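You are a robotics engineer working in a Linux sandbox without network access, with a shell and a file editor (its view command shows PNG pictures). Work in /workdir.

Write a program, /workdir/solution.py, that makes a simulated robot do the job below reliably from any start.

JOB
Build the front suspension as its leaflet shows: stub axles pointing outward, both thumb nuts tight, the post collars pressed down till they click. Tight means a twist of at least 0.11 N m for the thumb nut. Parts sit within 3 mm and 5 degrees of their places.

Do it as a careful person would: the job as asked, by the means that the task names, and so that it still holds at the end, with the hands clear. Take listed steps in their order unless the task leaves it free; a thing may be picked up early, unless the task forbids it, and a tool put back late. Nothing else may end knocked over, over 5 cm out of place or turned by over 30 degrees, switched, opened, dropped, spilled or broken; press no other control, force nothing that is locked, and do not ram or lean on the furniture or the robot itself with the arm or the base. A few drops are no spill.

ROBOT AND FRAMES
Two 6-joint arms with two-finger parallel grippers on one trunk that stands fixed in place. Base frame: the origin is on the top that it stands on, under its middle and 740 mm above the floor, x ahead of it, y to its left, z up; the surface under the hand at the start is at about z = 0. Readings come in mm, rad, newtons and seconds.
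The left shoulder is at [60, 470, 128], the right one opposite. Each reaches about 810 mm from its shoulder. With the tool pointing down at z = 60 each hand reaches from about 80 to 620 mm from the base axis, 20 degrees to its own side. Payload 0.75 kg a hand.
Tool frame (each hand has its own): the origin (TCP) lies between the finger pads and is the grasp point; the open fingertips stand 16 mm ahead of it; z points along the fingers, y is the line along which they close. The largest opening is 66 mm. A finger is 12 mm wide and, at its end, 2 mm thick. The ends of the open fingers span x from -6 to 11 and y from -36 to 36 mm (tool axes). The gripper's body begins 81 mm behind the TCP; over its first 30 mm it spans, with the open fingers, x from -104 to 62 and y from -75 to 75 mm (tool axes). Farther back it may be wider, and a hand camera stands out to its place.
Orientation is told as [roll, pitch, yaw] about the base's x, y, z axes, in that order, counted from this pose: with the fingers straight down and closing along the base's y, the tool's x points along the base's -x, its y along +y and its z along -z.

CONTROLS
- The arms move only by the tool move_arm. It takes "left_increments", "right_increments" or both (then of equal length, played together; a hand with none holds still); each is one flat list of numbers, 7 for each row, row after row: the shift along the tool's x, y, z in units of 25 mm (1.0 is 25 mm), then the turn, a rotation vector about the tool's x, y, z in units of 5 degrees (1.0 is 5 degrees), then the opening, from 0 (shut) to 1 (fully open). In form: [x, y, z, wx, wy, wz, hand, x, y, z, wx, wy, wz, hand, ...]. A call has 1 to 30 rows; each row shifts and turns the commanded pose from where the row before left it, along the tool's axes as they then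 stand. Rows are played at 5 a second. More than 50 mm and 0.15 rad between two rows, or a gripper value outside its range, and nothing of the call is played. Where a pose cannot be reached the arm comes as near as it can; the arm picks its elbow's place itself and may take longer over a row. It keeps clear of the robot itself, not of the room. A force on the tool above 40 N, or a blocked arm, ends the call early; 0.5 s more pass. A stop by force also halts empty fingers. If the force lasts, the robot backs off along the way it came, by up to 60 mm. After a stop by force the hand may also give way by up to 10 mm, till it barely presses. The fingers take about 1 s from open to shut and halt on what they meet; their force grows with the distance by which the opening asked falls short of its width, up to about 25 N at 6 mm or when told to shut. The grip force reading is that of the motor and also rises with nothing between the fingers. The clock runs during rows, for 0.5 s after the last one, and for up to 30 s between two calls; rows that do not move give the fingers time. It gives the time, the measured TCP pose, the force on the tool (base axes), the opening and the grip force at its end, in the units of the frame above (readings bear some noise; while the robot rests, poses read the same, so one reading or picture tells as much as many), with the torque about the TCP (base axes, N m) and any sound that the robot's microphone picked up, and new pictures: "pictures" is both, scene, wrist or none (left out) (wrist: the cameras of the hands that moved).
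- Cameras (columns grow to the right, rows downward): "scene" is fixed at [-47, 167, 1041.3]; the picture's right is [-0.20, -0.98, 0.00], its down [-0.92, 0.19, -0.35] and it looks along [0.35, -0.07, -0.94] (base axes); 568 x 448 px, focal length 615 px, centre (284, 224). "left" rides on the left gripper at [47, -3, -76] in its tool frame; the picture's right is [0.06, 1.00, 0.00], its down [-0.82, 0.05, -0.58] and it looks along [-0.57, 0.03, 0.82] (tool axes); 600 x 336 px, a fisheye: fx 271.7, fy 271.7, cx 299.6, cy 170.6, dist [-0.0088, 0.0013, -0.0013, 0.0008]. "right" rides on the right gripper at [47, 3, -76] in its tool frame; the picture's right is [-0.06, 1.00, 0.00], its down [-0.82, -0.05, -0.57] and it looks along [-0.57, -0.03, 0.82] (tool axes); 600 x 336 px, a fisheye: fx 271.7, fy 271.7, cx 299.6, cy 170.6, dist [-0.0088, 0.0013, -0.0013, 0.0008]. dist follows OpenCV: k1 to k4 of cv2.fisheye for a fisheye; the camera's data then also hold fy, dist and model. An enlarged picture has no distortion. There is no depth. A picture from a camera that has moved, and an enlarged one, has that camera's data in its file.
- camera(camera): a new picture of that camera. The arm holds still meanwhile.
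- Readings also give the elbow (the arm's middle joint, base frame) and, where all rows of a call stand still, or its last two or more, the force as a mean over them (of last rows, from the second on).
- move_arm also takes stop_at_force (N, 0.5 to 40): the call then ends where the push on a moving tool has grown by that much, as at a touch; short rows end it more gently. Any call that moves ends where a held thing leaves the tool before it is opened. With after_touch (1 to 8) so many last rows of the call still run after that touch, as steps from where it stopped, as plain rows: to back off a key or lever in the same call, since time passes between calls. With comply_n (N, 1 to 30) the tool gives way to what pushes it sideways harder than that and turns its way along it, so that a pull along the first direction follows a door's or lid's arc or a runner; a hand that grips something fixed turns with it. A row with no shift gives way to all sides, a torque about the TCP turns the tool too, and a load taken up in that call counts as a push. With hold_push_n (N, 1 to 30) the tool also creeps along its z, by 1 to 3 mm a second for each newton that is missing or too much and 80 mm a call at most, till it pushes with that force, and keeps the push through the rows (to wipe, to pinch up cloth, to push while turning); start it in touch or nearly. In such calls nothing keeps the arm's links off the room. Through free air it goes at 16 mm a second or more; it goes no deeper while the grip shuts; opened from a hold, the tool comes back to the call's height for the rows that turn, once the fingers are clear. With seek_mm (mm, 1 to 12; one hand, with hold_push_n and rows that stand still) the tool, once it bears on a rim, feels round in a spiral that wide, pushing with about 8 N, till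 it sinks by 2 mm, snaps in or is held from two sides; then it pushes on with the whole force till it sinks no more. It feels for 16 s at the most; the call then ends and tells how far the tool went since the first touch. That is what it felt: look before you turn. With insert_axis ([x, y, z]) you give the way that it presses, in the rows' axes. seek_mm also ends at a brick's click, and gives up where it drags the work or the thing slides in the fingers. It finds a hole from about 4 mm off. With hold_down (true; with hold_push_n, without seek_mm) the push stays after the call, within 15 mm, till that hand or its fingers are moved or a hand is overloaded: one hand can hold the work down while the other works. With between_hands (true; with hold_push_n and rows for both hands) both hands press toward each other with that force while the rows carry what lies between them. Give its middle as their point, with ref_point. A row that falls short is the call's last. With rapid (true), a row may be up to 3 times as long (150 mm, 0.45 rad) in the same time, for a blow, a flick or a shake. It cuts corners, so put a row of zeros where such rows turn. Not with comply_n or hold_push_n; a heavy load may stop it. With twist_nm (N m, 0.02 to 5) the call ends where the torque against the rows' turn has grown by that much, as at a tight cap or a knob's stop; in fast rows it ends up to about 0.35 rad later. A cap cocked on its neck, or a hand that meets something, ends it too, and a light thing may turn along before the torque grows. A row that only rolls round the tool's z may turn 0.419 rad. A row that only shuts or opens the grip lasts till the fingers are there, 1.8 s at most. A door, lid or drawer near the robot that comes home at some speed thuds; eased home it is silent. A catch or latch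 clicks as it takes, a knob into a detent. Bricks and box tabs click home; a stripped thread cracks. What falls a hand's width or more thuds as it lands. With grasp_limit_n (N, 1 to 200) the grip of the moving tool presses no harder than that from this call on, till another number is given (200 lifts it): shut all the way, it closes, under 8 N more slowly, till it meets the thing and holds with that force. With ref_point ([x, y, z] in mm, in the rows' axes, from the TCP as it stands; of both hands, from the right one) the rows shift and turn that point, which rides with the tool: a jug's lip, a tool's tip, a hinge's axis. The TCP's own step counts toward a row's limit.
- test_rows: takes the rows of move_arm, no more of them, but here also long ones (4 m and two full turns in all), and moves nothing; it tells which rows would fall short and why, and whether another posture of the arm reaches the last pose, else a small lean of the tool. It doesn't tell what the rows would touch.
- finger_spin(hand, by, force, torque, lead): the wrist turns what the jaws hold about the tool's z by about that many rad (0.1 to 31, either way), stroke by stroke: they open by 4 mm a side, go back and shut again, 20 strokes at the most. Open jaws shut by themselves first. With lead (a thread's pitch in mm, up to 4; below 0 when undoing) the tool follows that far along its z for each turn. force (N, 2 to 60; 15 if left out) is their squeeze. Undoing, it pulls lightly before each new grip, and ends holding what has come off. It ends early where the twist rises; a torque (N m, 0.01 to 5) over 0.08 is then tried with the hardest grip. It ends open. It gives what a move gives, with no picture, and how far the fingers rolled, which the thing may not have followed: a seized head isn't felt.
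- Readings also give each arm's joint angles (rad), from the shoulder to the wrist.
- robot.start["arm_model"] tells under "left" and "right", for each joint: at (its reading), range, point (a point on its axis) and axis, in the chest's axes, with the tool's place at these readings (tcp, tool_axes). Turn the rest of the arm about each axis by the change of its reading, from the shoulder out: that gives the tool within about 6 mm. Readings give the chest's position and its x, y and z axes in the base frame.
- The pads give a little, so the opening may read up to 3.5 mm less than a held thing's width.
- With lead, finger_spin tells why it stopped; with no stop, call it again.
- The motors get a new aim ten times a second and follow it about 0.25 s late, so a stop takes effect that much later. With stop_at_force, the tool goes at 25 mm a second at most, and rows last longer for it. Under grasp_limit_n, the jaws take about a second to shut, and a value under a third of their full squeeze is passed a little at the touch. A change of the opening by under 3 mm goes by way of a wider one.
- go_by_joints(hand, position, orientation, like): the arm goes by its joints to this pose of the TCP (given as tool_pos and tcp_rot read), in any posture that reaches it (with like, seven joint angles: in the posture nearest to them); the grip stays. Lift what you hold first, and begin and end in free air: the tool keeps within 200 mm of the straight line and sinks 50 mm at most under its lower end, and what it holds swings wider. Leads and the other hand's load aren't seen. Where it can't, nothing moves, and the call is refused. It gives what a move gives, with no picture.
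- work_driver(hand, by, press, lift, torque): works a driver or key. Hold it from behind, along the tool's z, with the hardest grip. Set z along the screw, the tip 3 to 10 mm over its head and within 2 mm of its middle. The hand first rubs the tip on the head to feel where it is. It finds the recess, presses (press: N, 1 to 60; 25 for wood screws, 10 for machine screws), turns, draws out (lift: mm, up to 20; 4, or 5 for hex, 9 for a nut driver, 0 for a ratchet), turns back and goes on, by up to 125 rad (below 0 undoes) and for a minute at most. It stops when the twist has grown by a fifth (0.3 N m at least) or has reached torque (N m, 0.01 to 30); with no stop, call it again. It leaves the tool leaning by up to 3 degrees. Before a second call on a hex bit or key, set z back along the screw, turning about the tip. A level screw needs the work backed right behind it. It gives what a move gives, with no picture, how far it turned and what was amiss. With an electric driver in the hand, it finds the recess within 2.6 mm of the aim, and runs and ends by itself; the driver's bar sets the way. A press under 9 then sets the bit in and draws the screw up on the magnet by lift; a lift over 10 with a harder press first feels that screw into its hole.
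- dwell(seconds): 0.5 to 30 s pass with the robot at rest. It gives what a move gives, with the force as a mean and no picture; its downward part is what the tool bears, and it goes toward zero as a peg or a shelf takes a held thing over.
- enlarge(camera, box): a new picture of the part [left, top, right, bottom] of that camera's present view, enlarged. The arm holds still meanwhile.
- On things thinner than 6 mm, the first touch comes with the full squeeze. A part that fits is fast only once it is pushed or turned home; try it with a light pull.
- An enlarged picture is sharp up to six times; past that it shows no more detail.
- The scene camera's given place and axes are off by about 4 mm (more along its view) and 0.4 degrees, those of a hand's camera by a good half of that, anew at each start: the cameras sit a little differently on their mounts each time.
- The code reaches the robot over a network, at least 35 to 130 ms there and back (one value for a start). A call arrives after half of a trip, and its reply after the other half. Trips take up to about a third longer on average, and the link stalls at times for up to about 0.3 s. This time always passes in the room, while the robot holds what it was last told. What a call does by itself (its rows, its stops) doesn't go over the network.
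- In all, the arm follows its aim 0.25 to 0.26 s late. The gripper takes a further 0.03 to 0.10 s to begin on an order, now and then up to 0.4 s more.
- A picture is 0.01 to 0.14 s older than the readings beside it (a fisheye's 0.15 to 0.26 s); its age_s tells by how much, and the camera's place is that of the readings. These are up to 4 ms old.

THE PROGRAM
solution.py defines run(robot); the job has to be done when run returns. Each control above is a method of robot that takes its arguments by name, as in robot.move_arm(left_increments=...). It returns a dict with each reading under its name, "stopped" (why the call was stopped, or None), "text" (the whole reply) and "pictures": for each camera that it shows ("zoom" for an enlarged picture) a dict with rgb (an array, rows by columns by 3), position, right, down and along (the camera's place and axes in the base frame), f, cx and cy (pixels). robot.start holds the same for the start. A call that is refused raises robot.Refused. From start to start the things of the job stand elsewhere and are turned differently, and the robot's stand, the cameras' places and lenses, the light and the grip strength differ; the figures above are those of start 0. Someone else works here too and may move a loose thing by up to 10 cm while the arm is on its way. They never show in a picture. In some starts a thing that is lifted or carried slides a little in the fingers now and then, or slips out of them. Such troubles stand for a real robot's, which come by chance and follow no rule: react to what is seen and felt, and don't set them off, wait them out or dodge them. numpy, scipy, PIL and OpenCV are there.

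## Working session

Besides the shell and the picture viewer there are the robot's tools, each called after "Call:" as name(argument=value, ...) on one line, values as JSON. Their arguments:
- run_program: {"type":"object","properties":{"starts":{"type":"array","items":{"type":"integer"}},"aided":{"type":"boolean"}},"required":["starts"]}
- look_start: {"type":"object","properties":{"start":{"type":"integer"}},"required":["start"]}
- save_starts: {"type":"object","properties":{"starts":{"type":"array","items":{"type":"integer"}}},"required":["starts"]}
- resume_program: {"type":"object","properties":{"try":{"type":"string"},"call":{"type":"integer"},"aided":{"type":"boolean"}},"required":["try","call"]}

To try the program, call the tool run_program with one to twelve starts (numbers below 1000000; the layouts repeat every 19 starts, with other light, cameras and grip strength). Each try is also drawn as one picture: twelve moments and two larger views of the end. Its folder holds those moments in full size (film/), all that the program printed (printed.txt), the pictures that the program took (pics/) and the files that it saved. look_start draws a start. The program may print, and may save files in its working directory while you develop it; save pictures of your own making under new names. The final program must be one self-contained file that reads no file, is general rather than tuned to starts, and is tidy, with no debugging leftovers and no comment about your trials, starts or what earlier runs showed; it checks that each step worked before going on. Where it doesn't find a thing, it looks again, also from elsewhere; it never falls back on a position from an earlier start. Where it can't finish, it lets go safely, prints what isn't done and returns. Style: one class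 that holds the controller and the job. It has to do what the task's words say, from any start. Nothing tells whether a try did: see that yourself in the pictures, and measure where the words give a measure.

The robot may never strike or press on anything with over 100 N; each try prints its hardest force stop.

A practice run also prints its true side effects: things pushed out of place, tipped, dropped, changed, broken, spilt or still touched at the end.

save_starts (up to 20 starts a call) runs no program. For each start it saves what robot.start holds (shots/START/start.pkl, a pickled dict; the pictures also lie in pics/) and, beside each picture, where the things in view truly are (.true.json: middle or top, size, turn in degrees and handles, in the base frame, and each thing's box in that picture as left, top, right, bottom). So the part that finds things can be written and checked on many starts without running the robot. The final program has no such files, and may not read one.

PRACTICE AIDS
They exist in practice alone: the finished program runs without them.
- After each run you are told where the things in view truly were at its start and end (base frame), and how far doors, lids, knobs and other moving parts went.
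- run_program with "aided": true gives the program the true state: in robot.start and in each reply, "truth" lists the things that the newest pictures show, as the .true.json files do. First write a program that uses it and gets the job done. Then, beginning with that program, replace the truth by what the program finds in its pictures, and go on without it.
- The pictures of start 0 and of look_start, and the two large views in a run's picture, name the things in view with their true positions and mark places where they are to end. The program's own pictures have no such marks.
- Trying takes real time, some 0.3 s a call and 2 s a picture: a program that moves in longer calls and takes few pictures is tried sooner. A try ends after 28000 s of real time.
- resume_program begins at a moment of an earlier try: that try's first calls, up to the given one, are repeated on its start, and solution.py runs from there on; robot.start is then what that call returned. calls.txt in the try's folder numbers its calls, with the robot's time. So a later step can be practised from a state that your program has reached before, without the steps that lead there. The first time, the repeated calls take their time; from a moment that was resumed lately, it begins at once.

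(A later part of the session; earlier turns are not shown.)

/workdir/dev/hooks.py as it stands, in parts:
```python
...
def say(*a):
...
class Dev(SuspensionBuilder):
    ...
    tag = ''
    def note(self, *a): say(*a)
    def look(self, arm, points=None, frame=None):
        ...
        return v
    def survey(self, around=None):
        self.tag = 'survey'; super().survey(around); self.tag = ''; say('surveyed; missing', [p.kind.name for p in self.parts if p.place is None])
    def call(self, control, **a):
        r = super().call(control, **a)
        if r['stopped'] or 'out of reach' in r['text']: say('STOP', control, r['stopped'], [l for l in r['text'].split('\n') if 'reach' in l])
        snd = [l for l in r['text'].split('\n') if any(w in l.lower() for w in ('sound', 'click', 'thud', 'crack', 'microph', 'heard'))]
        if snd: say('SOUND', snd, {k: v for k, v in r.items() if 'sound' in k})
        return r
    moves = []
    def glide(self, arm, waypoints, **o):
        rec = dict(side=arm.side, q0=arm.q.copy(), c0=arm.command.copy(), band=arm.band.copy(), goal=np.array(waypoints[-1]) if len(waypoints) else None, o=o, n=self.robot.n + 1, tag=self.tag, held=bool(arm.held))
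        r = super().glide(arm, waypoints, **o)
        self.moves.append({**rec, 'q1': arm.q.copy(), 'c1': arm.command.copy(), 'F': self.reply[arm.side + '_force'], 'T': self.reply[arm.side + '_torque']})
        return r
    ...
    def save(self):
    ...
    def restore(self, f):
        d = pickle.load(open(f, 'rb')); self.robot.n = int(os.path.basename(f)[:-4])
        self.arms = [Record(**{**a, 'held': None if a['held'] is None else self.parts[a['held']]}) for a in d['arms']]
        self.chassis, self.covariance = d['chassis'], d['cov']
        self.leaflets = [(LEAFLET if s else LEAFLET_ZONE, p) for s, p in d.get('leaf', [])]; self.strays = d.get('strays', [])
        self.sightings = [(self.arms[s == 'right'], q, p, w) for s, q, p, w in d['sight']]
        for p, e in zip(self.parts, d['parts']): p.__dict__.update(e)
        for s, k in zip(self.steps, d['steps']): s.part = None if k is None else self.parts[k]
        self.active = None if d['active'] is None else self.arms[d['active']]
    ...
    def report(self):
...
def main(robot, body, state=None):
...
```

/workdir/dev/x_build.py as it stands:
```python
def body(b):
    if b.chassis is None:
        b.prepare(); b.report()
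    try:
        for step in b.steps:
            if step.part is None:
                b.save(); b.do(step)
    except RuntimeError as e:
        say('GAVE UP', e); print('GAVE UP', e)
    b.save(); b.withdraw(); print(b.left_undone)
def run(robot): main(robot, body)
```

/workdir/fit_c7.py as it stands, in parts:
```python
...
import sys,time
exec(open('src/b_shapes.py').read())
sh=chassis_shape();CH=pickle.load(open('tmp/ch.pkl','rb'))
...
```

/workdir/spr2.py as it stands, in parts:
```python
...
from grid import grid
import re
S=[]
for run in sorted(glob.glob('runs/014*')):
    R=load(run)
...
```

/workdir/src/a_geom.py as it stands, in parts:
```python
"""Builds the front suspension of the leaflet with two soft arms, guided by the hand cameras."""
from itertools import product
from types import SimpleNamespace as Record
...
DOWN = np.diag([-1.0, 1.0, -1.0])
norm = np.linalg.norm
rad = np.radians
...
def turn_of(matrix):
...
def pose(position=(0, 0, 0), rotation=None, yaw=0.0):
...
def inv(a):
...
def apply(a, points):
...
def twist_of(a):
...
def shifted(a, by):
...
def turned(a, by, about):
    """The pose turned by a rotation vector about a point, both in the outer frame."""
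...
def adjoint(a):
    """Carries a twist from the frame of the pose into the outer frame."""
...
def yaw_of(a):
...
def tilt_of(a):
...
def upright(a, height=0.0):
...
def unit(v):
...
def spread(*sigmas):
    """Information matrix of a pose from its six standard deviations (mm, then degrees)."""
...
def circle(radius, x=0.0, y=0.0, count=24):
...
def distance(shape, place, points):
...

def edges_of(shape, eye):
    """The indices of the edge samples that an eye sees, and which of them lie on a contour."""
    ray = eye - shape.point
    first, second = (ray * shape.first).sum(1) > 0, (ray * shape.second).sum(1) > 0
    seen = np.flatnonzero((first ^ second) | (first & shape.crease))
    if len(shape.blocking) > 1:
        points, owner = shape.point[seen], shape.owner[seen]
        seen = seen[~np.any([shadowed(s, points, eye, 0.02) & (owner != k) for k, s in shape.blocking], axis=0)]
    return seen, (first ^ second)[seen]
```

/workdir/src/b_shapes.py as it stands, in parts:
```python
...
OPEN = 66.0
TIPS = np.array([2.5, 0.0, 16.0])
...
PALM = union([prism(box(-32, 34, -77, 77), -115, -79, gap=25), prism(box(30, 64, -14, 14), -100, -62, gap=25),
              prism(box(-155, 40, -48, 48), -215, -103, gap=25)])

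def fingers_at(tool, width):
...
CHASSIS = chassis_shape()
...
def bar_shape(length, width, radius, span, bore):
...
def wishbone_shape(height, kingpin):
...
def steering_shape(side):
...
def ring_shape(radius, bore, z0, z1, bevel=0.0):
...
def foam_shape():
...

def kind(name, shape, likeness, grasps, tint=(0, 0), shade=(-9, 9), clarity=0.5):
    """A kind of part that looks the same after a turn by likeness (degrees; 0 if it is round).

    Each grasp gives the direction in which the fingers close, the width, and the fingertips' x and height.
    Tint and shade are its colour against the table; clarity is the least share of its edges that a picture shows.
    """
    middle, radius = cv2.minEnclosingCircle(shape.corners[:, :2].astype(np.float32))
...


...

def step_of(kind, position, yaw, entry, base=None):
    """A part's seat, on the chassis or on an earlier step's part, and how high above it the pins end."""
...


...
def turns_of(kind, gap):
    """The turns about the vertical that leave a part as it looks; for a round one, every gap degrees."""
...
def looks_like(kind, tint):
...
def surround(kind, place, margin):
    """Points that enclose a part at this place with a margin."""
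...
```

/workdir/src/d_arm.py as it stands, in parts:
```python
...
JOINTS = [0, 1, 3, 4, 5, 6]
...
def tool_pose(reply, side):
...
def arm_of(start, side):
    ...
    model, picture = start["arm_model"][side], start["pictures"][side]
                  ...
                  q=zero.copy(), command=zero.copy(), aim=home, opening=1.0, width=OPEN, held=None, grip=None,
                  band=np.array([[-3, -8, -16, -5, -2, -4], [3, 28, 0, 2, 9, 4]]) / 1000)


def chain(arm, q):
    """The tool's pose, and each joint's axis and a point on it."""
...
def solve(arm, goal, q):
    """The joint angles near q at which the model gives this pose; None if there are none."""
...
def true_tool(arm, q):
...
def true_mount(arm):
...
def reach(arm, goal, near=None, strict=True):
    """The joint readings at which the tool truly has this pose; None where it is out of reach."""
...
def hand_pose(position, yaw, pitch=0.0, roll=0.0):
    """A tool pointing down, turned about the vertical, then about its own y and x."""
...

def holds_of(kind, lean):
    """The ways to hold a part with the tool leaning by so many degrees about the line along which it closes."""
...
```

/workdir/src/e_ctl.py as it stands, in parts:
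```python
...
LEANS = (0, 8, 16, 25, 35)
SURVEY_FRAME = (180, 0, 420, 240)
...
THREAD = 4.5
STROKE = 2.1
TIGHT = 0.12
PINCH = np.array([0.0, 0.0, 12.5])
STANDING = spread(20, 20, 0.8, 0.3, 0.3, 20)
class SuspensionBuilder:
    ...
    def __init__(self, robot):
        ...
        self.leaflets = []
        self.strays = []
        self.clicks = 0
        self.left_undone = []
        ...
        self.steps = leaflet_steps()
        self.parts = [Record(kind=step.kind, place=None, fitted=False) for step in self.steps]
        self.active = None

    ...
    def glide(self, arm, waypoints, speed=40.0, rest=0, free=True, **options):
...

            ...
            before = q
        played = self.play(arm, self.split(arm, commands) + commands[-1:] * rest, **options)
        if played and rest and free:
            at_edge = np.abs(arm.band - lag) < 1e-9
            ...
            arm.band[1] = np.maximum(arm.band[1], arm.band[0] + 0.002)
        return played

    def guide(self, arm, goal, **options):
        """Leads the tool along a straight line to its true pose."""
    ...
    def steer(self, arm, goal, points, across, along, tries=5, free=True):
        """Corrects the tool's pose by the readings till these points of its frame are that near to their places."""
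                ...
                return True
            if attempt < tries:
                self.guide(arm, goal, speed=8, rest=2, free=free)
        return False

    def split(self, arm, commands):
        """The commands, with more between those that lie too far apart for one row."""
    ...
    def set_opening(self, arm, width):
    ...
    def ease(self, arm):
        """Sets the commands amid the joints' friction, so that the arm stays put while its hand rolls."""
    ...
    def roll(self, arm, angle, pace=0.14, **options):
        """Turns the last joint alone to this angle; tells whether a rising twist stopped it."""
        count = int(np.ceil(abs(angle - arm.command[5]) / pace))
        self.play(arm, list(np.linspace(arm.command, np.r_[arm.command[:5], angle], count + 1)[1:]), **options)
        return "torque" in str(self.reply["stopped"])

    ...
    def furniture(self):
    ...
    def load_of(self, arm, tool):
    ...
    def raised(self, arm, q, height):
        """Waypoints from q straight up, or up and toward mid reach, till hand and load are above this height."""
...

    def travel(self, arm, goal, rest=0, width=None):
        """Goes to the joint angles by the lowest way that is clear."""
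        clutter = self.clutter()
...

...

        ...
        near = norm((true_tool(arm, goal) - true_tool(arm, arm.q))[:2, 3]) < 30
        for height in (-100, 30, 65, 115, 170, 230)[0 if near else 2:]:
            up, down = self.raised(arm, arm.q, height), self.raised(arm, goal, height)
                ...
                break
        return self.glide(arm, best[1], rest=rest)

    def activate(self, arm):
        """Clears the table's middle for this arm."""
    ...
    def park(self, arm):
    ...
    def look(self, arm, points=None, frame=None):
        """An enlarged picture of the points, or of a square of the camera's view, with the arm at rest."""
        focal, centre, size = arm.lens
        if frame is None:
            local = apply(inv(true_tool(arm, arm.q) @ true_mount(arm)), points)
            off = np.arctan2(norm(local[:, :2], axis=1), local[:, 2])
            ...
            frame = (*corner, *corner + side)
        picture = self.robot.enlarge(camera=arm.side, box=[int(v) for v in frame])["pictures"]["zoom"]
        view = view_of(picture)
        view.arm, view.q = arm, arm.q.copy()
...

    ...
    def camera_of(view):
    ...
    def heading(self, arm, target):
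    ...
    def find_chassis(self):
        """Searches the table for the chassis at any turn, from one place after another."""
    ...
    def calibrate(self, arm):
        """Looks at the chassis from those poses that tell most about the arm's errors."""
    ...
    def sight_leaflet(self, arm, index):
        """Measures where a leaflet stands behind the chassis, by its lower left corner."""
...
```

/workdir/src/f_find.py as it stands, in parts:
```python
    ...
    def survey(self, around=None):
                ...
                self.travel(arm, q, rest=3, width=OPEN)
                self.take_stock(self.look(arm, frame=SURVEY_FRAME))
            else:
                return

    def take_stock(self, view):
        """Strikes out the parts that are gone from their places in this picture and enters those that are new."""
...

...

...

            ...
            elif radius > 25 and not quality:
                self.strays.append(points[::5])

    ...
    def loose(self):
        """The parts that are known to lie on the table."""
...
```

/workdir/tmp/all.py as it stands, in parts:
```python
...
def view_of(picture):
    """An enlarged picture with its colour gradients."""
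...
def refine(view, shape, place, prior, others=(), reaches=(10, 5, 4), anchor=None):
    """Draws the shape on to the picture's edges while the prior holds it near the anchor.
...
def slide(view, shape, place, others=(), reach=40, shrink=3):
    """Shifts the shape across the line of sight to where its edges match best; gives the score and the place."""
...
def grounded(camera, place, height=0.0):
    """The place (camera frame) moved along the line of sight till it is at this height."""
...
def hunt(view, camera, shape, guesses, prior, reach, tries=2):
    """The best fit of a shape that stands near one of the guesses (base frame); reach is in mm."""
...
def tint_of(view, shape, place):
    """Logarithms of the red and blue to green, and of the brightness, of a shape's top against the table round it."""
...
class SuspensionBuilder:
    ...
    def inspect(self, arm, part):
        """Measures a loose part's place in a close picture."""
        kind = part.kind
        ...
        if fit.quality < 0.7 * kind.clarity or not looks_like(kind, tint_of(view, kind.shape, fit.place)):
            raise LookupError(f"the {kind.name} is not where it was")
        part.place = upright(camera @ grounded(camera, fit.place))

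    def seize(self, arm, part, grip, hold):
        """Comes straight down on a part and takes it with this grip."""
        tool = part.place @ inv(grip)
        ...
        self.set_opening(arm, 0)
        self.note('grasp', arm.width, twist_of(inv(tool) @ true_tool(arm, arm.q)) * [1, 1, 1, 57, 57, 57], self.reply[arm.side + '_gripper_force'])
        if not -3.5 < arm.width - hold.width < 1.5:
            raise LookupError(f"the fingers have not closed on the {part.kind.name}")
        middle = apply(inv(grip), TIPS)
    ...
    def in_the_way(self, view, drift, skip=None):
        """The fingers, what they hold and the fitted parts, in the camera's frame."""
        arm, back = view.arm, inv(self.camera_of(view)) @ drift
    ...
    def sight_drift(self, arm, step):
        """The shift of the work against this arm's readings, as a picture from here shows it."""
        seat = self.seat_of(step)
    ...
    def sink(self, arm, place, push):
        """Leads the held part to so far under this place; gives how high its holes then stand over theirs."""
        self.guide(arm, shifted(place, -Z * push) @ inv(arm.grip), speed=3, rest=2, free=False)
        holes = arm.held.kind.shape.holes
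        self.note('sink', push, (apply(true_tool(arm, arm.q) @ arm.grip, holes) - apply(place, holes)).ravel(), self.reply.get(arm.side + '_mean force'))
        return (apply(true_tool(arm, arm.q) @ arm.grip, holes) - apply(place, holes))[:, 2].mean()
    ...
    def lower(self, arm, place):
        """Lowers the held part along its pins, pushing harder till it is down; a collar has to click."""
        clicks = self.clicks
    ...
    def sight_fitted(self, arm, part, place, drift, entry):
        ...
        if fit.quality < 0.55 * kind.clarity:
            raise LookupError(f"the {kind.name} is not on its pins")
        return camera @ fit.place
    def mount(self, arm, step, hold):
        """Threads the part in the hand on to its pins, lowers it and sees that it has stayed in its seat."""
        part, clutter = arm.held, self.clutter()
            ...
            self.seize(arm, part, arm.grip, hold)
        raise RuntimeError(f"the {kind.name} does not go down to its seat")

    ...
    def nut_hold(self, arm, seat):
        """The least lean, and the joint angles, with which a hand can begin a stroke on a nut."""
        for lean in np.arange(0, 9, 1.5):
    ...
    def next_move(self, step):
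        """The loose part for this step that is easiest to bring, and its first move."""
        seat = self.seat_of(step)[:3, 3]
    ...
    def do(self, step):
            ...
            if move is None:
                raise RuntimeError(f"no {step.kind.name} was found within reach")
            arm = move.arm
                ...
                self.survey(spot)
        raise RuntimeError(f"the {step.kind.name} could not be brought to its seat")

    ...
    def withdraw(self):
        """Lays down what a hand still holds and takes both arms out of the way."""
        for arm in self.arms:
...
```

```bash
cd /workdir && cp -r src old/src_022 && python - <<'E'
import re
def sub(f,a,b,n=1):
    s=open(f).read(); assert s.count(a)>=1,(f,a); open(f,'w').write(s.replace(a,b) if n==0 else s.replace(a,b,n))
f='src/a_geom.py'
sub(f,'from itertools import product','import re\nfrom contextlib import suppress\nfrom itertools import product')
sub(f,'''def edges_of(shape, eye):''','''def with_columns(points):
    """The points, and columns down to the table from the highest of them: what a hand has to come down past."""
    points = points[np.argsort(-points[:, 2])]
    tops = points[np.unique(np.round(points[:, :2] / 3), axis=0, return_index=True)[1]]
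    below = np.concatenate([tops - Z * drop for drop in range(7, 95, 7)])
    return np.r_[points, below[below[:, 2] > 0]]


def edges_of(shape, eye):''')
f='src/b_shapes.py'
sub(f,'-215, -103, gap=25','-215, -93, gap=25')
s=open(f).read()
a=s.index('def kind(name'); b=s.index('def step_of')
s=s[:a]+'''def grasp(across, width, tips, x=0.0, y=0.0):
    """Fingers that close in this direction (degrees) on this width, their tips at this height over a spot."""
    return Record(across=across, width=width, spot=np.array([x, y, tips]))


def kind(name, shape, likeness, grasps, tint=(0, 0), shade=(-9, 9), clarity=0.5, lever=None):
    """A kind of part that looks the same after a turn by likeness (degrees; 0 if it is round).

    It is fitted with the first of its grasps and turned on its pin by the lever. Tint and shade are its colour
    against the table; clarity is the least share of its edges that a picture shows.
    """
    middle, radius = cv2.minEnclosingCircle(shape.corners[:, :2].astype(np.float32))
    return Record(name=name, shape=shape, likeness=likeness, grasps=grasps, tint=np.array(tint), shade=shade,
                  clarity=clarity, lever=lever, middle=np.r_[middle, 0], radius=radius, height=shape.corners[:, 2].max())


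BAR_GRASPS = [grasp(90, 14, 1.5), grasp(0, 46, 1.5)]
RISER = kind("riser block", bar_shape(46, 14, 1.8, 32, 2.9), 180, BAR_GRASPS, (0.2, -0.7))
LOWER = kind("lower wishbone", wishbone_shape(35, True), 360, [grasp(90, 14, 21), grasp(0, 46, 21)], shade=(-9, -0.1),
             clarity=0.45)
STEERING = {side: kind(f"{name} steering block", steering_shape(side), 360, [grasp(0, 14, 6.5)], (0.75, -0.33),
                       clarity=0.38, lever=grasp(90 - 14 * side, 8, 1, 24, -4.5 * side))
            for side, name in ((1, "left"), (-1, "right"))}
SPRING = kind("kingpin spring", ring_shape(5.85, 4.4, 0.7, 11.4), 0, [grasp(90, 12, 4)], clarity=0.33)
UPPER = kind("upper wishbone", wishbone_shape(8, False), 360, BAR_GRASPS, shade=(-0.25, 9), clarity=0.45)
BRACE = kind("cross brace", bar_shape(66, 16, 5.3, 48, 2.9), 180, [grasp(90, 16, 1.5)], (-0.55, 0.6))
NUT = kind("thumb nut", ring_shape(8, 2.85, 1, 9.8), 0, [grasp(90, 15, 2.5, -TIPS[0])], (1.1, -0.05), clarity=0.3)
FOAM = kind("foam bumper", foam_shape(), 360, [grasp(0, 42, 12, -3)], clarity=0.45)
PLATE = kind("bumper plate", bar_shape(84, 20, 7, 60, 3.75), 180, [grasp(90, 20, 1.5)], (0.12, -1.3))
COLLAR = kind("post collar", ring_shape(7.5, 3.75, 0, 10, 0.5), 0, [grasp(90, 14, 2)], (-0.08, -0.85))
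KINDS = [RISER, LOWER, *STEERING.values(), SPRING, UPPER, BRACE, NUT, FOAM, PLATE, COLLAR]


'''+s[b:]
open(f,'w').write(s)
f='src/d_arm.py'
sub(f,'[[-3, -8, -16, -5, -2, -4], [3, 28, 0, 2, 9, 4]]','[[-2, 4, 0, -2, -2, -3], [2, 32, 18, 3, 2, 3]]')
s=open(f).read()
s=s[:s.index('def holds_of')]+'''def holds_of(kind, grasps, lean):
    """The ways to hold a part with the tool leaning by so many degrees about the line along which it closes."""
    for rank, way in enumerate(grasps):
        for flip, pitch in product((0, 180)[:1 + (kind.likeness == 360)], rad(sorted({lean, -lean}))):
            tool = hand_pose((0, 0, 0), rad(way.across - 90 + flip), pitch)
            tool = shifted(tool, way.spot + Z * 6 * abs(np.sin(pitch)) - apply(tool, TIPS))
            yield Record(kind=kind, tool=tool, width=way.width, cost=2 * rank, clear=min(kind.height, 36) - way.spot[2] + 4)

'''
open(f,'w').write(s)

f='src/e_ctl.py'
s=open(f).read()
a=s.index('    def call(self'); b=s.index('    def glide(')
s=s[:a]+'''    def listen(self, reply):
        """Keeps whether the last catch that was heard took or let go."""
        for line in re.findall("^heard.*", reply["text"], re.MULTILINE):
            for sound in re.findall("snap|click|pop", line):
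                self.latched = sound != "pop"
        return reply

    def call(self, control, **arguments):
        self.reply = self.listen(getattr(self.robot, control)(**arguments))
        for arm in self.arms:
            angles = np.array(self.reply[arm.side + "_joint angles"])[JOINTS]
            q = solve(arm, tool_pose(self.reply, arm.side), angles)
            arm.q = q if q is not None and np.abs(q - angles).max() < 0.05 else angles
            arm.width = self.reply[arm.side + "_grip_width"]
        return self.reply

    def anchor(self, arm):
        """Makes the arm's present pose its command, from which the next rows count."""
        arm.command, arm.aim = arm.q.copy(), chain(arm, arm.q)[0]
        position, orientation, like = (self.reply[f"{arm.side}_{name}"] for name in ("tool_pos", "tcp_rot", "joint angles"))
        with suppress(self.robot.Refused):
            self.call("go_by_joints", hand=arm.side, position=position, orientation=orientation, like=like)

    def play(self, arm, commands, **options):
        """Plays one row for each set of joint angles; gives the reason if they were not all played as given."""
        for first in range(0, len(commands), 30):
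            rows = []
            for arm.command in commands[first:first + 30]:
                aim = chain(arm, arm.command)[0]
                step = twist_of(inv(arm.aim) @ aim)
                rows += [*step[:3] / 25, *step[3:] / rad(5), arm.opening]
                arm.aim = aim
            reply = self.call("move_arm", **{arm.side + "_increments": [float(v) for v in rows]}, **options)
            stop = reply["stopped"] or "out of reach" * ("out of reach" in reply["text"])
            if stop:
                self.anchor(arm)
            if arm.held and (arm.width < 4 or "left the tool" in stop):
                raise LookupError(f"the {arm.held.kind.name} slipped out of the hand")
            if stop:
                return stop
        return ""

'''+s[b:]
open(f,'w').write(s)
sub(f,'self.clicks = 0','self.latched = False')
sub(f,'''        played = self.play(arm, self.split(arm, commands) + commands[-1:] * rest, **options)
        if played and rest and free:''','''        stop = self.play(arm, self.split(arm, commands) + commands[-1:] * rest, **options)
        if rest and free and not stop:''')
sub(f,'        return played\n','        return stop\n')
sub(f,'''            if attempt < tries:
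                self.guide(arm, goal, speed=8, rest=2, free=free)
        return False''','''            if attempt == tries or self.guide(arm, goal, speed=8, rest=2, free=free):
                return False''')
sub(f,'''        self.play(arm, list(np.linspace(arm.command, np.r_[arm.command[:5], angle], count + 1)[1:]), **options)
        return "torque" in str(self.reply["stopped"])''','''        commands = list(np.linspace(arm.command, np.r_[arm.command[:5], angle], count + 1)[1:])
        return "torque" in self.play(arm, commands, **options)''')
sub(f,'''    def travel(self, arm, goal, rest=0, width=None):
        """Goes to the joint angles by the lowest way that is clear."""''','''    def travel(self, arm, goal, rest=0, width=None, heights=(-100, 30, 65, 115, 170, 230)):
        """Goes to the joint angles by the lowest way that is clear, or by the highest after a knock."""''')
sub(f,'''        for height in (-100, 30, 65, 115, 170, 230)[0 if near else 2:]:''','''        for height in [height for height in heights if near or height > 60]:''')
sub(f,'''        return self.glide(arm, best[1], rest=rest)
''','''        if "force" in self.glide(arm, best[1], rest=rest) and len(heights) > 1:
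            self.travel(arm, goal, rest, heights=heights[-1:])
''')
sub(f,'''        focal, centre, size = arm.lens
        if frame is None:''','''        focal, centre, size = arm.lens
        self.call("dwell", seconds=0.5)
        if frame is None:''')
sub(f,'''        picture = self.robot.enlarge(camera=arm.side, box=[int(v) for v in frame])["pictures"]["zoom"]
        view = view_of(picture)''','''        view = view_of(self.listen(self.robot.enlarge(camera=arm.side, box=[int(v) for v in frame]))["pictures"]["zoom"])''')
sub(f,'''self.parts = [Record(kind=step.kind, place=None, fitted=False) for step in self.steps]''','''self.parts = [Record(kind=step.kind, place=None, fitted=False, failures=[]) for step in self.steps]''')
sub(f,'''STROKE = 2.1''','''SLACK = 11
STROKE = 2.1''')

f='src/f_find.py'
sub(f,'''    def survey(self, around=None):
        """Looks over the table, from one side after another, till no part is missing."""''','''    def survey(self, kinds, around=None):
        """Looks over the table till no part is missing, and from other sides while one of these kinds is."""''')
sub(f,'''                self.take_stock(self.look(arm, frame=SURVEY_FRAME))
            else:
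                return''','''                self.take_stock(self.look(arm, frame=SURVEY_FRAME))
            if not any(part.place is None and part.kind is kind for part in self.parts for kind in kinds):
                return''')
sub(f,'''self.strays.append(points[::5])''','''self.strays = np.unique(np.r_[self.strays, np.round(points / 10) * 10], axis=0)''')
sub('src/e_ctl.py','self.strays = []','self.strays = np.zeros((0, 3))')
E
cat > src/g_hold.py <<'E'
    # ------------------------------------------------------------ choosing how to hold a part

    def strain(self, arm, tool, rise, width, clutter):
        """How awkward it is to come down by the rise to this pose, and to shut and open the fingers on this width."""
        low = reach(arm, tool)
        high = None if low is None else reach(arm, shifted(tool, Z * rise), low)
        room = -9 if high is None else self.room(tool, width + SLACK, clutter, fingers_at(tool, width))
        if room < 0.8:
            return np.inf
        lean = tilt_of(tool @ pose(rotation=DOWN))
        return max(0, 6 - room) / 2 + max(0, 0.8 - high[2]) * 4 + max(0, abs(low[5]) - 1.6) + 6 * lean

    def easiest(self, arm, hold, place, rise, clutter, failures=()):
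        """The least strain, and the tool's pose, for holding a part so at any of its like turns at this place."""
        def cost(tool):
            tried = sum(norm(turn_of(inv(failed) @ tool)) < 0.3 for failed in failures)
            return self.strain(arm, tool, rise, hold.width, clutter) + hold.cost + 3 * tried
        tools = [place @ spin @ hold.tool for spin in turns_of(hold.kind, 20)]
        return min(((cost(tool), tool) for tool in tools), key=lambda item: item[0])

    def picks_of(self, part, grasps, leans, clutter):
        """The ways to take a part where it is, each with its arm, hold, tool pose and cost."""
        for lean, arm in product(leans, self.arms):
            for hold in holds_of(part.kind, grasps, lean):
                cost, tool = self.easiest(arm, hold, part.place, hold.clear, clutter, part.failures)
                yield Record(arm=arm, hold=hold, tool=tool, cost=cost, stop=None)

    def plan(self, part, step):
        """The first move of a part toward its seat: a pick, with a stop on the table if it needs another hold."""
        clutter = with_columns(self.clutter(skip=part))
        picks, fits = [], []
        for lean in LEANS:
            for pick in self.picks_of(part, part.kind.grasps, [lean], clutter):
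                fit = Record(arm=pick.arm, hold=pick.hold, cost=np.inf)
                if pick.hold.cost == 0 and lean <= 16:
                    fit.cost = self.easiest(fit.arm, fit.hold, self.seat_of(step), step.entry + 6, clutter)[0]
                picks.append(pick)
                fits.append(fit)
            pick, fit = min(zip(picks, fits), key=lambda pair: pair[0].cost + 2 * pair[1].cost)
            best = min(fit.cost for fit in fits)
            if pick.cost + 2 * fit.cost < 2.5 + lean / 2:
                break
        if pick.cost + 2 * fit.cost < min(pick.cost for pick in picks) + 2 * best + 6:
            return pick
        picks.sort(key=lambda pick: pick.cost)
        return self.plan_stop(part, clutter, product(picks[:4], [fit for fit in fits if fit.cost < best + 0.5][:3]))

    def plan_stop(self, part, clutter, pairs):
        """Finds a free place on the table where the first hold of one of the pairs can leave a part for the second."""
        kind, best = part.kind, None
        spots = [np.array([x, y, 0.0]) for x, y in product(range(130, 420, 20), range(-300, 301, 20))]
        taken = np.r_[clutter[clutter[:, 2] < 8], self.strays]
        spots = [spot for spot in spots if norm((taken - spot)[:, :2], axis=1).min() > kind.radius + 16
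                 and all(distance(shape, place, spot[None]) > kind.radius + 16 for shape, place in self.furniture())]
        for first, second in pairs:
            def stretch(spot):
                return 20 * norm(spot - part.place[:3, 3]) + \
                    sum(max(abs(norm((spot - arm.points[1])[:2]) - 400), 60) ** 2 for arm in (first.arm, second.arm))
            for spot in sorted(spots, key=stretch)[:60:4] if first.cost < np.inf else []:
                for yaw in rad(np.arange(0, kind.likeness or 1, 30)):
                    place = pose(spot, yaw=yaw) @ pose(-kind.middle)
                    cost, tool = self.easiest(first.arm, first.hold, place, first.hold.clear, clutter)
                    if cost < np.inf:
                        cost += first.cost + self.easiest(second.arm, second.hold, place, second.hold.clear, clutter)[0]
                    if cost < (best.total if best else np.inf):
                        best = Record(**{**vars(first), "stop": tool, "total": cost})
                if best and best.total < 2 * first.cost + second.cost + 1.5:
                    return best
        return best

    def plan_clearing(self, part):
        """A move to a freer place for a part that the assembly would hem in before its turn comes; else None."""
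        last = max(k for k, step in enumerate(self.steps) if step.kind is part.kind)
        coming = [apply(self.seat_of(step), step.kind.shape.cloud) for step in self.steps[:last] if step.part is None]
        if not any(norm((points - part.place[:3, 3])[:, :2], axis=1).min() < 130 for points in coming):
            return None
        now = self.clutter(skip=part)
        now, later = with_columns(now), with_columns(np.concatenate([now, *coming]))
        cost = min(pick.cost for pick in self.picks_of(part, part.kind.grasps, LEANS[:2], later))
        if cost < 2:
            return None
        picks = sorted(self.picks_of(part, part.kind.grasps, LEANS, now), key=lambda pick: pick.cost)
        return self.plan_stop(part, later, zip(picks[:3], picks)) if picks[0].cost + 1.5 < cost else None

    def seat_of(self, step):
        if step.base is None:
            return self.chassis @ step.seat
        return (step.base.part.place if step.base.part else self.seat_of(step.base)) @ step.seat

E
cat > src/h_job.py <<'E'
    # ------------------------------------------------------------ picking up and putting down

    def inspect(self, arm, part):
        """Measures a loose part's place in a close picture."""
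        kind = part.kind
        view = self.look(arm, surround(kind, part.place, 8))
        camera = self.camera_of(view)
        guesses = [turned(part.place, Z * rad(yaw), apply(part.place, kind.middle))
                   for yaw in ((0, -7, 7) if kind.likeness else (0,))]
        fit = hunt(view, camera, kind.shape, guesses, STANDING, 9)
        self.note('inspect', kind.name, fit.quality, tint_of(view, kind.shape, fit.place), twist_of(inv(part.place) @ camera @ fit.place) * [1, 1, 1, 57, 57, 57])
        if fit.quality < 0.7 * kind.clarity or not looks_like(kind, tint_of(view, kind.shape, fit.place)):
            raise LookupError(f"the {kind.name} is not where it was")
        part.place = upright(camera @ grounded(camera, fit.place))

    def seize(self, arm, part, grip, hold):
        """Comes straight down on a part and takes it with this grip."""
        tool = part.place @ inv(grip)
        arm.opening = (hold.width + SLACK) / OPEN
        there = not self.guide(arm, shifted(tool, Z * hold.clear), speed=15, rest=2)
        if there:
            self.steer(arm, shifted(tool, Z * hold.clear), TIPS[None], 0.8, 1.5, tries=3)
            there = not self.guide(arm, tool, speed=6, rest=2, free=False) and \
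                (self.steer(arm, tool, TIPS[None], 0.8, 0.7, tries=2, free=False)
                 or self.steer(arm, tool, TIPS[None], 2.0, 1.5, tries=2, free=False))
        if there:
            self.set_opening(arm, 0)
        self.note('grasp', arm.width, twist_of(inv(tool) @ true_tool(arm, arm.q)) * [1, 1, 1, 57, 57, 57], self.reply[arm.side + '_gripper_force'])
        if not there or not -3.5 < arm.width - hold.width < 1.5:
            part.failures.append(tool)
            raise LookupError(f"the fingers have not closed on the {part.kind.name}")
        middle = apply(inv(grip), TIPS)
        arm.grip = shifted(grip, (apply(inv(true_tool(arm, arm.q)) @ part.place, middle) - TIPS) * [1, 0, 1])
        arm.held = part

    def pick(self, part, move):
        """Takes a part from the table as planned; tells whether it is held well."""
        arm, hold = move.arm, move.hold
        grip = inv(move.tool) @ part.place
        self.travel(arm, self.raised(arm, reach(arm, move.tool), part.kind.height + 35)[-1], rest=3,
                    width=min(OPEN, hold.width + 30))
        self.inspect(arm, part)
        before, move.tool = move.tool, part.place @ inv(grip)
        if norm((move.tool - before)[:3, 3]) > 4:
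            return False
        self.seize(arm, part, grip, hold)
        self.glide(arm, self.raised(arm, arm.q, 25), speed=12, rest=3)
        self.sight_grip(arm)
        if apply(arm.grip @ inv(grip), TIPS)[2] > TIPS[2] + 2.8:
            self.put_down(arm, move.tool)
        return arm.held is part

    def sight_grip(self, arm):
        """Measures how the part sits in the fingers, where it may have slid."""
        kind, back = arm.held.kind, inv(true_mount(arm))
        view = self.look(arm, surround(kind, true_tool(arm, arm.q) @ arm.grip, 8))
        to_tool = adjoint(pose(-TIPS) @ arm.grip)
        prior = to_tool.T @ spread(1.5, 0.4, 0.8, 1.0, 2.5, 1.0) @ to_tool
        fits = [refine(view, kind.shape, back @ shifted(arm.grip, (x, 0, z)), prior, view.fingers, (20, 12, 7, 5, 4))
                for x, z in product((0, -4, 4), (0, 3, 6))]
        fit = max(fits, key=lambda fit: fit.quality * (1.25 if fit is fits[0] else 1))
        self.note('grip', kind.name, fit.quality, fit.count, to_tool @ twist_of(inv(back @ arm.grip) @ fit.place) * [1, 1, 1, 57, 57, 57], arm.width, fits[0].quality, max(f.quality for f in fits[1:]))
        arm.grip = inv(back) @ fit.place

    def let_go(self, arm, height):
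        """Takes the push off the part, opens the fingers a little and lifts them straight off it to this height."""
        arm.held = None
        self.ease(arm)
        self.set_opening(arm, arm.width + SLACK)
        self.glide(arm, self.raised(arm, arm.q, height), speed=12, rest=3)

    def put_down(self, arm, tool):
        """Lays the held part flat on the table, with the tool near this pose."""
        part, place = arm.held, upright(tool @ arm.grip)
        self.travel(arm, self.raised(arm, reach(arm, place @ inv(arm.grip), strict=False), 15)[-1], rest=2)
        self.sight_grip(arm)
        self.guide(arm, shifted(place, -Z) @ inv(arm.grip), speed=5, rest=2, free=False)
        if (true_tool(arm, arm.q) @ arm.grip)[2, 3] > 1.5:
            self.guide(arm, shifted(place, -Z * 3) @ inv(arm.grip), speed=5, rest=2, free=False)
        part.place = upright(true_tool(arm, arm.q) @ arm.grip)
        self.note('put', (true_tool(arm, arm.q) @ arm.grip)[:3, 3])
        self.let_go(arm, part.kind.height + 15)

    # ------------------------------------------------------------ fitting

    def in_the_way(self, view, drift, skip=None):
        """The fingers, what they hold and the fitted parts, in the camera's frame."""
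        arm, back = view.arm, inv(self.camera_of(view)) @ drift
        return view.fingers + self.load_of(arm, inv(true_mount(arm))) + \
            [(part.kind.shape, back @ part.place) for part in self.parts if part.fitted and part is not skip]

    def sight_drift(self, arm, step):
        """The shift of the work against this arm's readings, as a picture from here shows it."""
        seat = self.seat_of(step)
        view = self.look(arm, np.r_[apply(self.chassis, CHASSIS.corners), apply(seat, step.kind.shape.corners)])
        camera = self.camera_of(view)
        fit = refine(view, CHASSIS, inv(camera) @ self.chassis, spread(.6, .6, .5, .2, .2, .25),
                     self.in_the_way(view, np.eye(4)), (10, 6, 4, 4))
        drift = camera @ fit.place @ inv(self.chassis)
        self.note('chassis', fit.quality, fit.count, twist_of(inv(self.chassis) @ camera @ fit.place) * [1, 1, 1, 57, 57, 57])
        if step.base:
            base = step.base.part
            fit = refine(view, base.kind.shape, inv(camera) @ drift @ base.place, spread(.3, .3, .3, .4, .4, 1),
                         self.in_the_way(view, drift, base), (10, 6, 4, 4))
            self.note('base', fit.quality, fit.count, twist_of(inv(drift @ base.place) @ camera @ fit.place) * [1, 1, 1, 57, 57, 57])
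            base.place = inv(drift) @ camera @ fit.place
        return drift

    def sink(self, arm, place, push):
        """Leads the held part to so far under this place; gives how high its holes then stand over theirs."""
        self.guide(arm, shifted(place, -Z * push) @ inv(arm.grip), speed=3, rest=2, free=False)
        holes = arm.held.kind.shape.holes
        self.note('sink', push, (apply(true_tool(arm, arm.q) @ arm.grip, holes) - apply(place, holes)).ravel(), self.reply.get(arm.side + '_mean force'))
        return (apply(true_tool(arm, arm.q) @ arm.grip, holes) - apply(place, holes))[:, 2].mean()

    def engage(self, arm, place):
        """Brings the holes over the pins' tips, where the part has this place; tells whether they went on."""
        kind = arm.held.kind
        for offset in [(0, 0), (0, 0), *circle(1.1, count=6), *circle(2.2, count=8)]:
            goal = shifted(place, [*offset, 0])
            self.guide(arm, shifted(goal, Z * 8) @ inv(arm.grip), speed=8, rest=2)
            self.sight_grip(arm)
            self.guide(arm, shifted(goal, Z * 3) @ inv(arm.grip), speed=8, rest=2)
            self.steer(arm, shifted(goal, Z * 2.5) @ inv(arm.grip), apply(arm.grip, kind.shape.holes), 0.4, 1.2, tries=4)
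            self.note('engage', offset[0], offset[1], (apply(true_tool(arm, arm.q) @ arm.grip, kind.shape.holes) - apply(goal, kind.shape.holes)).ravel())
            height = self.sink(arm, goal, 5)
            if -3.5 < height < -1.6:
                height = self.sink(arm, goal, 8)
            if height < -3.5:
                return True
        return False

    def lower(self, arm, place):
        """Lowers the held part along its pins, pushing harder till it is down; a collar has to click."""
        kind = arm.held.kind
        for push in (0 if kind is SPRING else 2, 5, 9, 14):
            height = self.sink(arm, place, push)
            if self.latched if kind is COLLAR else height < 1.5:
                return

    def sight_fitted(self, arm, part, place, drift, heights, yaws=(0,)):
        """Where a part stands on its pins, near this place raised and turned by so much; None if it is not there."""
        kind = part.kind
        view = self.look(arm, np.r_[surround(kind, place, 10), shifted(place, Z * max(heights) / 2)[None, :3, 3]])
        camera, others = self.camera_of(view), self.in_the_way(view, drift, part)
        reach_px = int(2 * view.f / norm(camera[:3, 3] - place[:3, 3]))
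        fits = []
        for height, yaw in product(heights, yaws):
            guess = inv(camera) @ place @ pose(Z * height, yaw=rad(yaw))
            fits += [refine(view, kind.shape, start, spread(.5, .5, 2, 1, 1, 3), others, (10, 6, 4, 4), anchor=guess)
                     for start in (guess, slide(view, kind.shape, guess, others, reach_px)[1])]
        fit = max(fits, key=lambda fit: fit.quality * (1 + 0.2 * (norm((camera @ fit.place - place)[:3, 3]) < 2.5)))
        self.note('check', kind.name, fit.quality, fit.count, twist_of(inv(place) @ camera @ fit.place) * [1, 1, 1, 57, 57, 57], np.array([f.quality for f in fits[:2]]), max(f.quality for f in fits[4:] or fits))
        return camera @ fit.place if fit.quality > 0.55 * kind.clarity else None

    def mount(self, arm, step, hold):
        """Threads the part in the hand on to its pins, lowers it and sees that it has stayed in its seat."""
        part, clutter = arm.held, with_columns(self.clutter())
        kind, seat = part.kind, self.seat_of(step)
        spin = min(turns_of(kind, 10), key=lambda spin: self.strain(arm, seat @ spin @ inv(arm.grip), step.entry + 6,
                                                                    hold.width, clutter))
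        tool = seat @ spin @ inv(arm.grip)
        hover = reach(arm, shifted(tool, Z * (step.entry + 12) - 10 * unit(tool[:3, 0] * [1, 1, 0])))
        if hover is None:
            hover = reach(arm, shifted(tool, Z * (step.entry + 9)), strict=False)
        self.travel(arm, hover, rest=3)
        drift = self.sight_drift(arm, step)
        seat = drift @ self.seat_of(step) @ spin
        rest = shifted(seat, Z * THREAD * (kind is NUT))
        self.latched = False
        with suppress(LookupError):  # a part that slips out here may have fallen on to its pins
            if not self.engage(arm, shifted(seat, Z * step.entry)):
                return
            self.lower(arm, rest)
        for _ in range(4):
            self.let_go(arm, seat[2, 3] + step.entry + 8)
            part.place = self.sight_fitted(arm, part, rest, drift, np.arange(0, step.entry, 4))
            if part.place is None:
                raise LookupError(f"the {kind.name} is not on its pins")
            miss = twist_of(inv(rest) @ part.place)
            if (self.latched or kind is not COLLAR) and miss[2] < 3:
                part.place, part.fitted, step.part = self.seat_of(step) @ spin, True, part
                return
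            self.seize(arm, part, inv(hold.tool), hold)
            self.lower(arm, rest)
        self.let_go(arm, seat[2, 3] + step.entry + 8)
        raise RuntimeError(f"the {kind.name} does not go down to its seat")

    def square_up(self, step):
        """Sees that a steering block points its stub axle outward; else turns it there by its arm."""
        part = step.part
        for _ in range(4):
            clutter = with_columns(self.clutter(skip=part))
            move = min(self.picks_of(part, [part.kind.lever], LEANS[:4], clutter),
                       key=lambda move: move.cost + (move.arm is not self.active))
            if move.cost == np.inf:
                break
            arm, grip = move.arm, inv(move.hold.tool)
            self.activate(arm)
            self.travel(arm, self.raised(arm, reach(arm, move.tool), 85)[-1], rest=3, width=40)
            drift = self.sight_drift(arm, step)
            seat = drift @ self.seat_of(step)
            place = self.sight_fitted(arm, part, seat, drift, [0], range(-30, 31, 6))
            if place is None:
                part.failures.append(move.tool)
                continue
            yaw = yaw_of(inv(seat) @ place)
            if abs(yaw) < rad(2.5):
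                return
            part.place = seat @ pose(yaw=yaw)
            with suppress(LookupError):
                self.seize(arm, part, grip, move.hold)
                self.steer(arm, seat @ inv(arm.grip), TIPS[None], 0.5, 1.0, tries=3, free=False)
            self.let_go(arm, 85)
            part.place = self.seat_of(step)
        self.left_undone.append(f"the {part.kind.name} may not point outward")

    # ------------------------------------------------------------ tightening a nut

    def nut_hold(self, arm, seat):
        """The least lean, and the joint angles, with which a hand can begin a stroke on a nut."""
        for lean in np.arange(0, 9, 1.5):
            tool = hand_pose((0, 0, 0), self.heading(arm, seat[:3, 3]), -rad(lean))
            q = reach(arm, shifted(tool, apply(seat, Z * 8) - apply(tool, PINCH)))
            if q is not None:
                return lean + max(0, 0.8 - q[2]), np.r_[q[:5], STROKE]
        return np.inf, None

    def screw_down(self, arm, seat):
        """Turns a nut stroke by stroke; tells whether its twist stopped the wrist with the fingers well on it."""
        q = self.nut_hold(arm, seat)[1]
        tool = true_tool(arm, q)
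        press = reach(arm, shifted(tool, -Z * 2), q, strict=False) - q
        self.guide(arm, shifted(tool, Z * 14), speed=8, rest=2)
        self.guide(arm, tool, speed=5, rest=2, free=False)
        stops = 0
        for stroke in range(16):
            self.steer(arm, tool, PINCH[None], 1.0, 1.2, tries=3, free=False)
            self.ease(arm)
            if not self.steer(arm, tool, PINCH[None], 2.0, 2.0, tries=0):
                self.note('off', apply(inv(seat) @ true_tool(arm, arm.q), PINCH))
                continue
            self.set_opening(arm, 0)
            if arm.width < 10:
                raise LookupError("the thumb nut is not on its screw")
            self.play(arm, [arm.command + press])
            self.note('pinch', apply(inv(seat) @ true_tool(arm, arm.q), PINCH), arm.width, (arm.band * 1000).round().ravel())
            tight = self.roll(arm, -STROKE, twist_nm=0.08)
            stops += tight
            if tight := tight and self.roll(arm, arm.q[5] - 0.7, pace=0.05, twist_nm=TIGHT):
                self.roll(arm, arm.q[5] - 0.4, pace=0.04, twist_nm=1.25 * TIGHT)
                tight = self.steer(arm, tool, PINCH[None], 3.0, 3.0, tries=0)
            self.note('stroke', stroke, apply(inv(seat) @ true_tool(arm, arm.q), PINCH), arm.q[5], arm.width, tight)
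            self.ease(arm)
            self.set_opening(arm, 28)
            if tight or stops == 4:
                return tight
            self.roll(arm, STROKE)
        return False

    def tighten(self, step):
        """Screws a nut down till it is tight and a picture shows it in its seat."""
        arm = min(self.arms, key=lambda arm: self.nut_hold(arm, self.seat_of(step))[0] + 0.2 * (arm is not self.active))
        q = self.nut_hold(arm, self.seat_of(step))[1]
        self.activate(arm)
        for _ in range(3 * (q is not None)):
            self.travel(arm, (self.raised(arm, q, step.seat[2, 3] + 24) or [q])[-1], rest=3, width=28)
            drift = self.sight_drift(arm, step)
            seat = drift @ self.seat_of(step)
            self.note('tighten', arm.side, self.nut_hold(arm, seat)[0])
            tight = self.screw_down(arm, seat)
            self.glide(arm, self.raised(arm, arm.q, seat[2, 3] + step.entry + 8), speed=12, rest=3)
            place = self.sight_fitted(arm, step.part, seat, drift, (0, 2, 4, 6))
            if tight and place is not None and place[2, 3] < seat[2, 3] + 2.2:
                return
        self.left_undone.append("a thumb nut may not be tight")

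    # ------------------------------------------------------------ the job

    def bring(self, part, move, step):
        """Takes a part to its stop or to its seat; looks for it again if it gets lost on the way."""
        self.note('plan', part.kind.name, part.place[:3, 3], move.arm.side, move.cost, np.degrees(tilt_of(move.tool @ pose(rotation=DOWN))), None if move.stop is None else move.stop[:2, 3])
        self.activate(move.arm)
        try:
            if self.pick(part, move) and move.stop is None:
                self.mount(move.arm, step, move.hold)
            if move.arm.held:
                self.put_down(move.arm, move.tool if move.stop is None else move.stop)
            if part.fitted and part.kind is NUT:
                self.tighten(step)
        except LookupError as trouble:
            spot = true_tool(self.active, self.active.q)[:3, 3]
            self.note('LOST', repr(trouble), spot)
            part.place, part.fitted, step.part = None, False, None
            self.let_go(self.active, 110)
            self.survey([part.kind], spot)

    def next_move(self, step):
        """The loose part for this step that is easiest to bring, and its first move."""
        seat = self.seat_of(step)[:3, 3]
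        for part in sorted((part for part in self.loose() if part.kind is step.kind),
                           key=lambda part: norm(part.place[:3, 3] - seat)):
            if move := self.plan(part, step):
                return part, move
        return None, None

    def do(self, step):
        for part in self.parts:
            if part.place is not None and not part.fitted and (move := self.plan_clearing(part)):
                self.note('clearing')
                self.bring(part, move, step)
        for _ in range(12):
            part, move = self.next_move(step)
            if move is None:
                for part in self.loose():
                    part.place = None
                self.survey([step.kind])
                part, move = self.next_move(step)
            if move is None:
                raise RuntimeError(f"no {step.kind.name} was found within reach")
            self.bring(part, move, step)
            if step.part:
                return
        raise RuntimeError(f"the {step.kind.name} could not be brought to its seat")

    def prepare(self):
        for arm in self.arms:
            self.anchor(arm)
        self.find_chassis()
        for index, arm in enumerate(self.arms):
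            self.calibrate(arm)
            self.sight_leaflet(arm, index)
        self.survey(KINDS)

    def assemble(self):
        for step in self.steps:
            if step.part is None:
                self.note('step')
                self.do(step)
                for block in self.steps:
                    if block.kind.lever and block.part and block.base is step.base and block is not step:
                        self.square_up(block)

    def withdraw(self):
        """Lays down what a hand still holds and takes both arms out of the way."""
        for arm in self.arms:
            with suppress(LookupError):
                if arm.held:
                    self.put_down(arm, upright(arm.held.place) @ inv(arm.grip))
            arm.held = None
            self.park(arm)

    def build(self):
        try:
            if self.chassis is None: self.prepare(); self.note('prepared')
            self.assemble()
        except (RuntimeError, self.robot.Refused) as trouble:
            self.left_undone.append(str(trouble))
        finally:
            self.withdraw()
        self.left_undone += [f"a {step.kind.name} is not fitted" for step in self.steps if step.part is None]
        print("Not done: " + "; ".join(self.left_undone) if self.left_undone else "The front suspension is built.")

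E
python - <<'E'
def sub(f,a,b,n=1):
    s=open(f).read(); assert s.count(a)>=1,(f,a); open(f,'w').write(s.replace(a,b,n))
f='/workdir/dev/hooks.py'
sub(f,"    def note(self, *a): say(*a)","    def note(self, *a): self.save() if a[0] == 'step' else self.report() if a[0] == 'prepared' else say(*a)")
sub(f,"""    def survey(self, around=None):
        self.tag = 'survey'; super().survey(around);""","""    def survey(self, kinds, around=None):
        self.tag = 'survey'; super().survey(kinds, around);""")
sub(f,"d.get('strays', [])","d['strays']")
open('/workdir/dev/x_build.py','w').write("def body(b): b.build()\ndef run(robot): main(robot, body)\n")
E
./mk.sh x_build; cat det4.py
```

```text
from det import *
for run in sys.argv[1:]:
    R=load(run); T=truth(int(run.split('start')[1])); b=builder(R); t0=time.time(); b.steps=leaflet_steps(); b.parts=[Record(kind=s.kind,place=None,fitted=False) for s in b.steps]; n=0
    for k,m in enumerate(R.views):
        if m['tag']!='survey' or all(p.place is not None for p in b.parts): continue
        b.take_stock(getview(R,k)); n+=1
    bad=[]
    for p in b.parts:
        if p.place is None: bad.append(('missing',p.kind.name)); continue
        c=apply(p.place,p.kind.middle)[:2]; t=min(T,key=lambda t:norm(c-t['centre'][:2]))
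        if norm(c-t['centre'][:2])<25 and t['name']!=p.kind.name: bad.append(('wrong',p.kind.name,t['name']))
    t1=time.time(); pickle.dump([p.place for p in b.parts],open(run+'/places.pkl','wb')); out=[]
    for s in b.steps:
        c=[p for p in b.parts if p.kind is s.kind and not p.fitted]; seat=b.seat_of(s)
        p=min(c,key=lambda p:norm(p.place[:3,3]-seat[:3,3]) if p.place is not None else 1e9)
        if p.place is not None:
            m=b.plan(p,s); w=s.kind.name.split()[-2][:2]+s.kind.name.split()[-1][:2]+':'
            for it in range(3):
                if m is None: w+='NONE'; break
                w+='%s%.0f/%.0f'%(m.arm.side[0].upper(),np.degrees(tilt_of(m.tool@pose(rotation=DOWN))),m.cost)
                if m.stop is None: break
                p.place=m.stop; m=b.plan(p,s); w+='>'
            out.append(w)
        p.place=seat; p.fitted=True; s.part=p
    print(run[-2:],n,'views %.0f s plan %.0f s'%(t1-t0,time.time()-t1),R.chassis[:2,3],bad,'\n   ',' '.join(out),flush=True)
```

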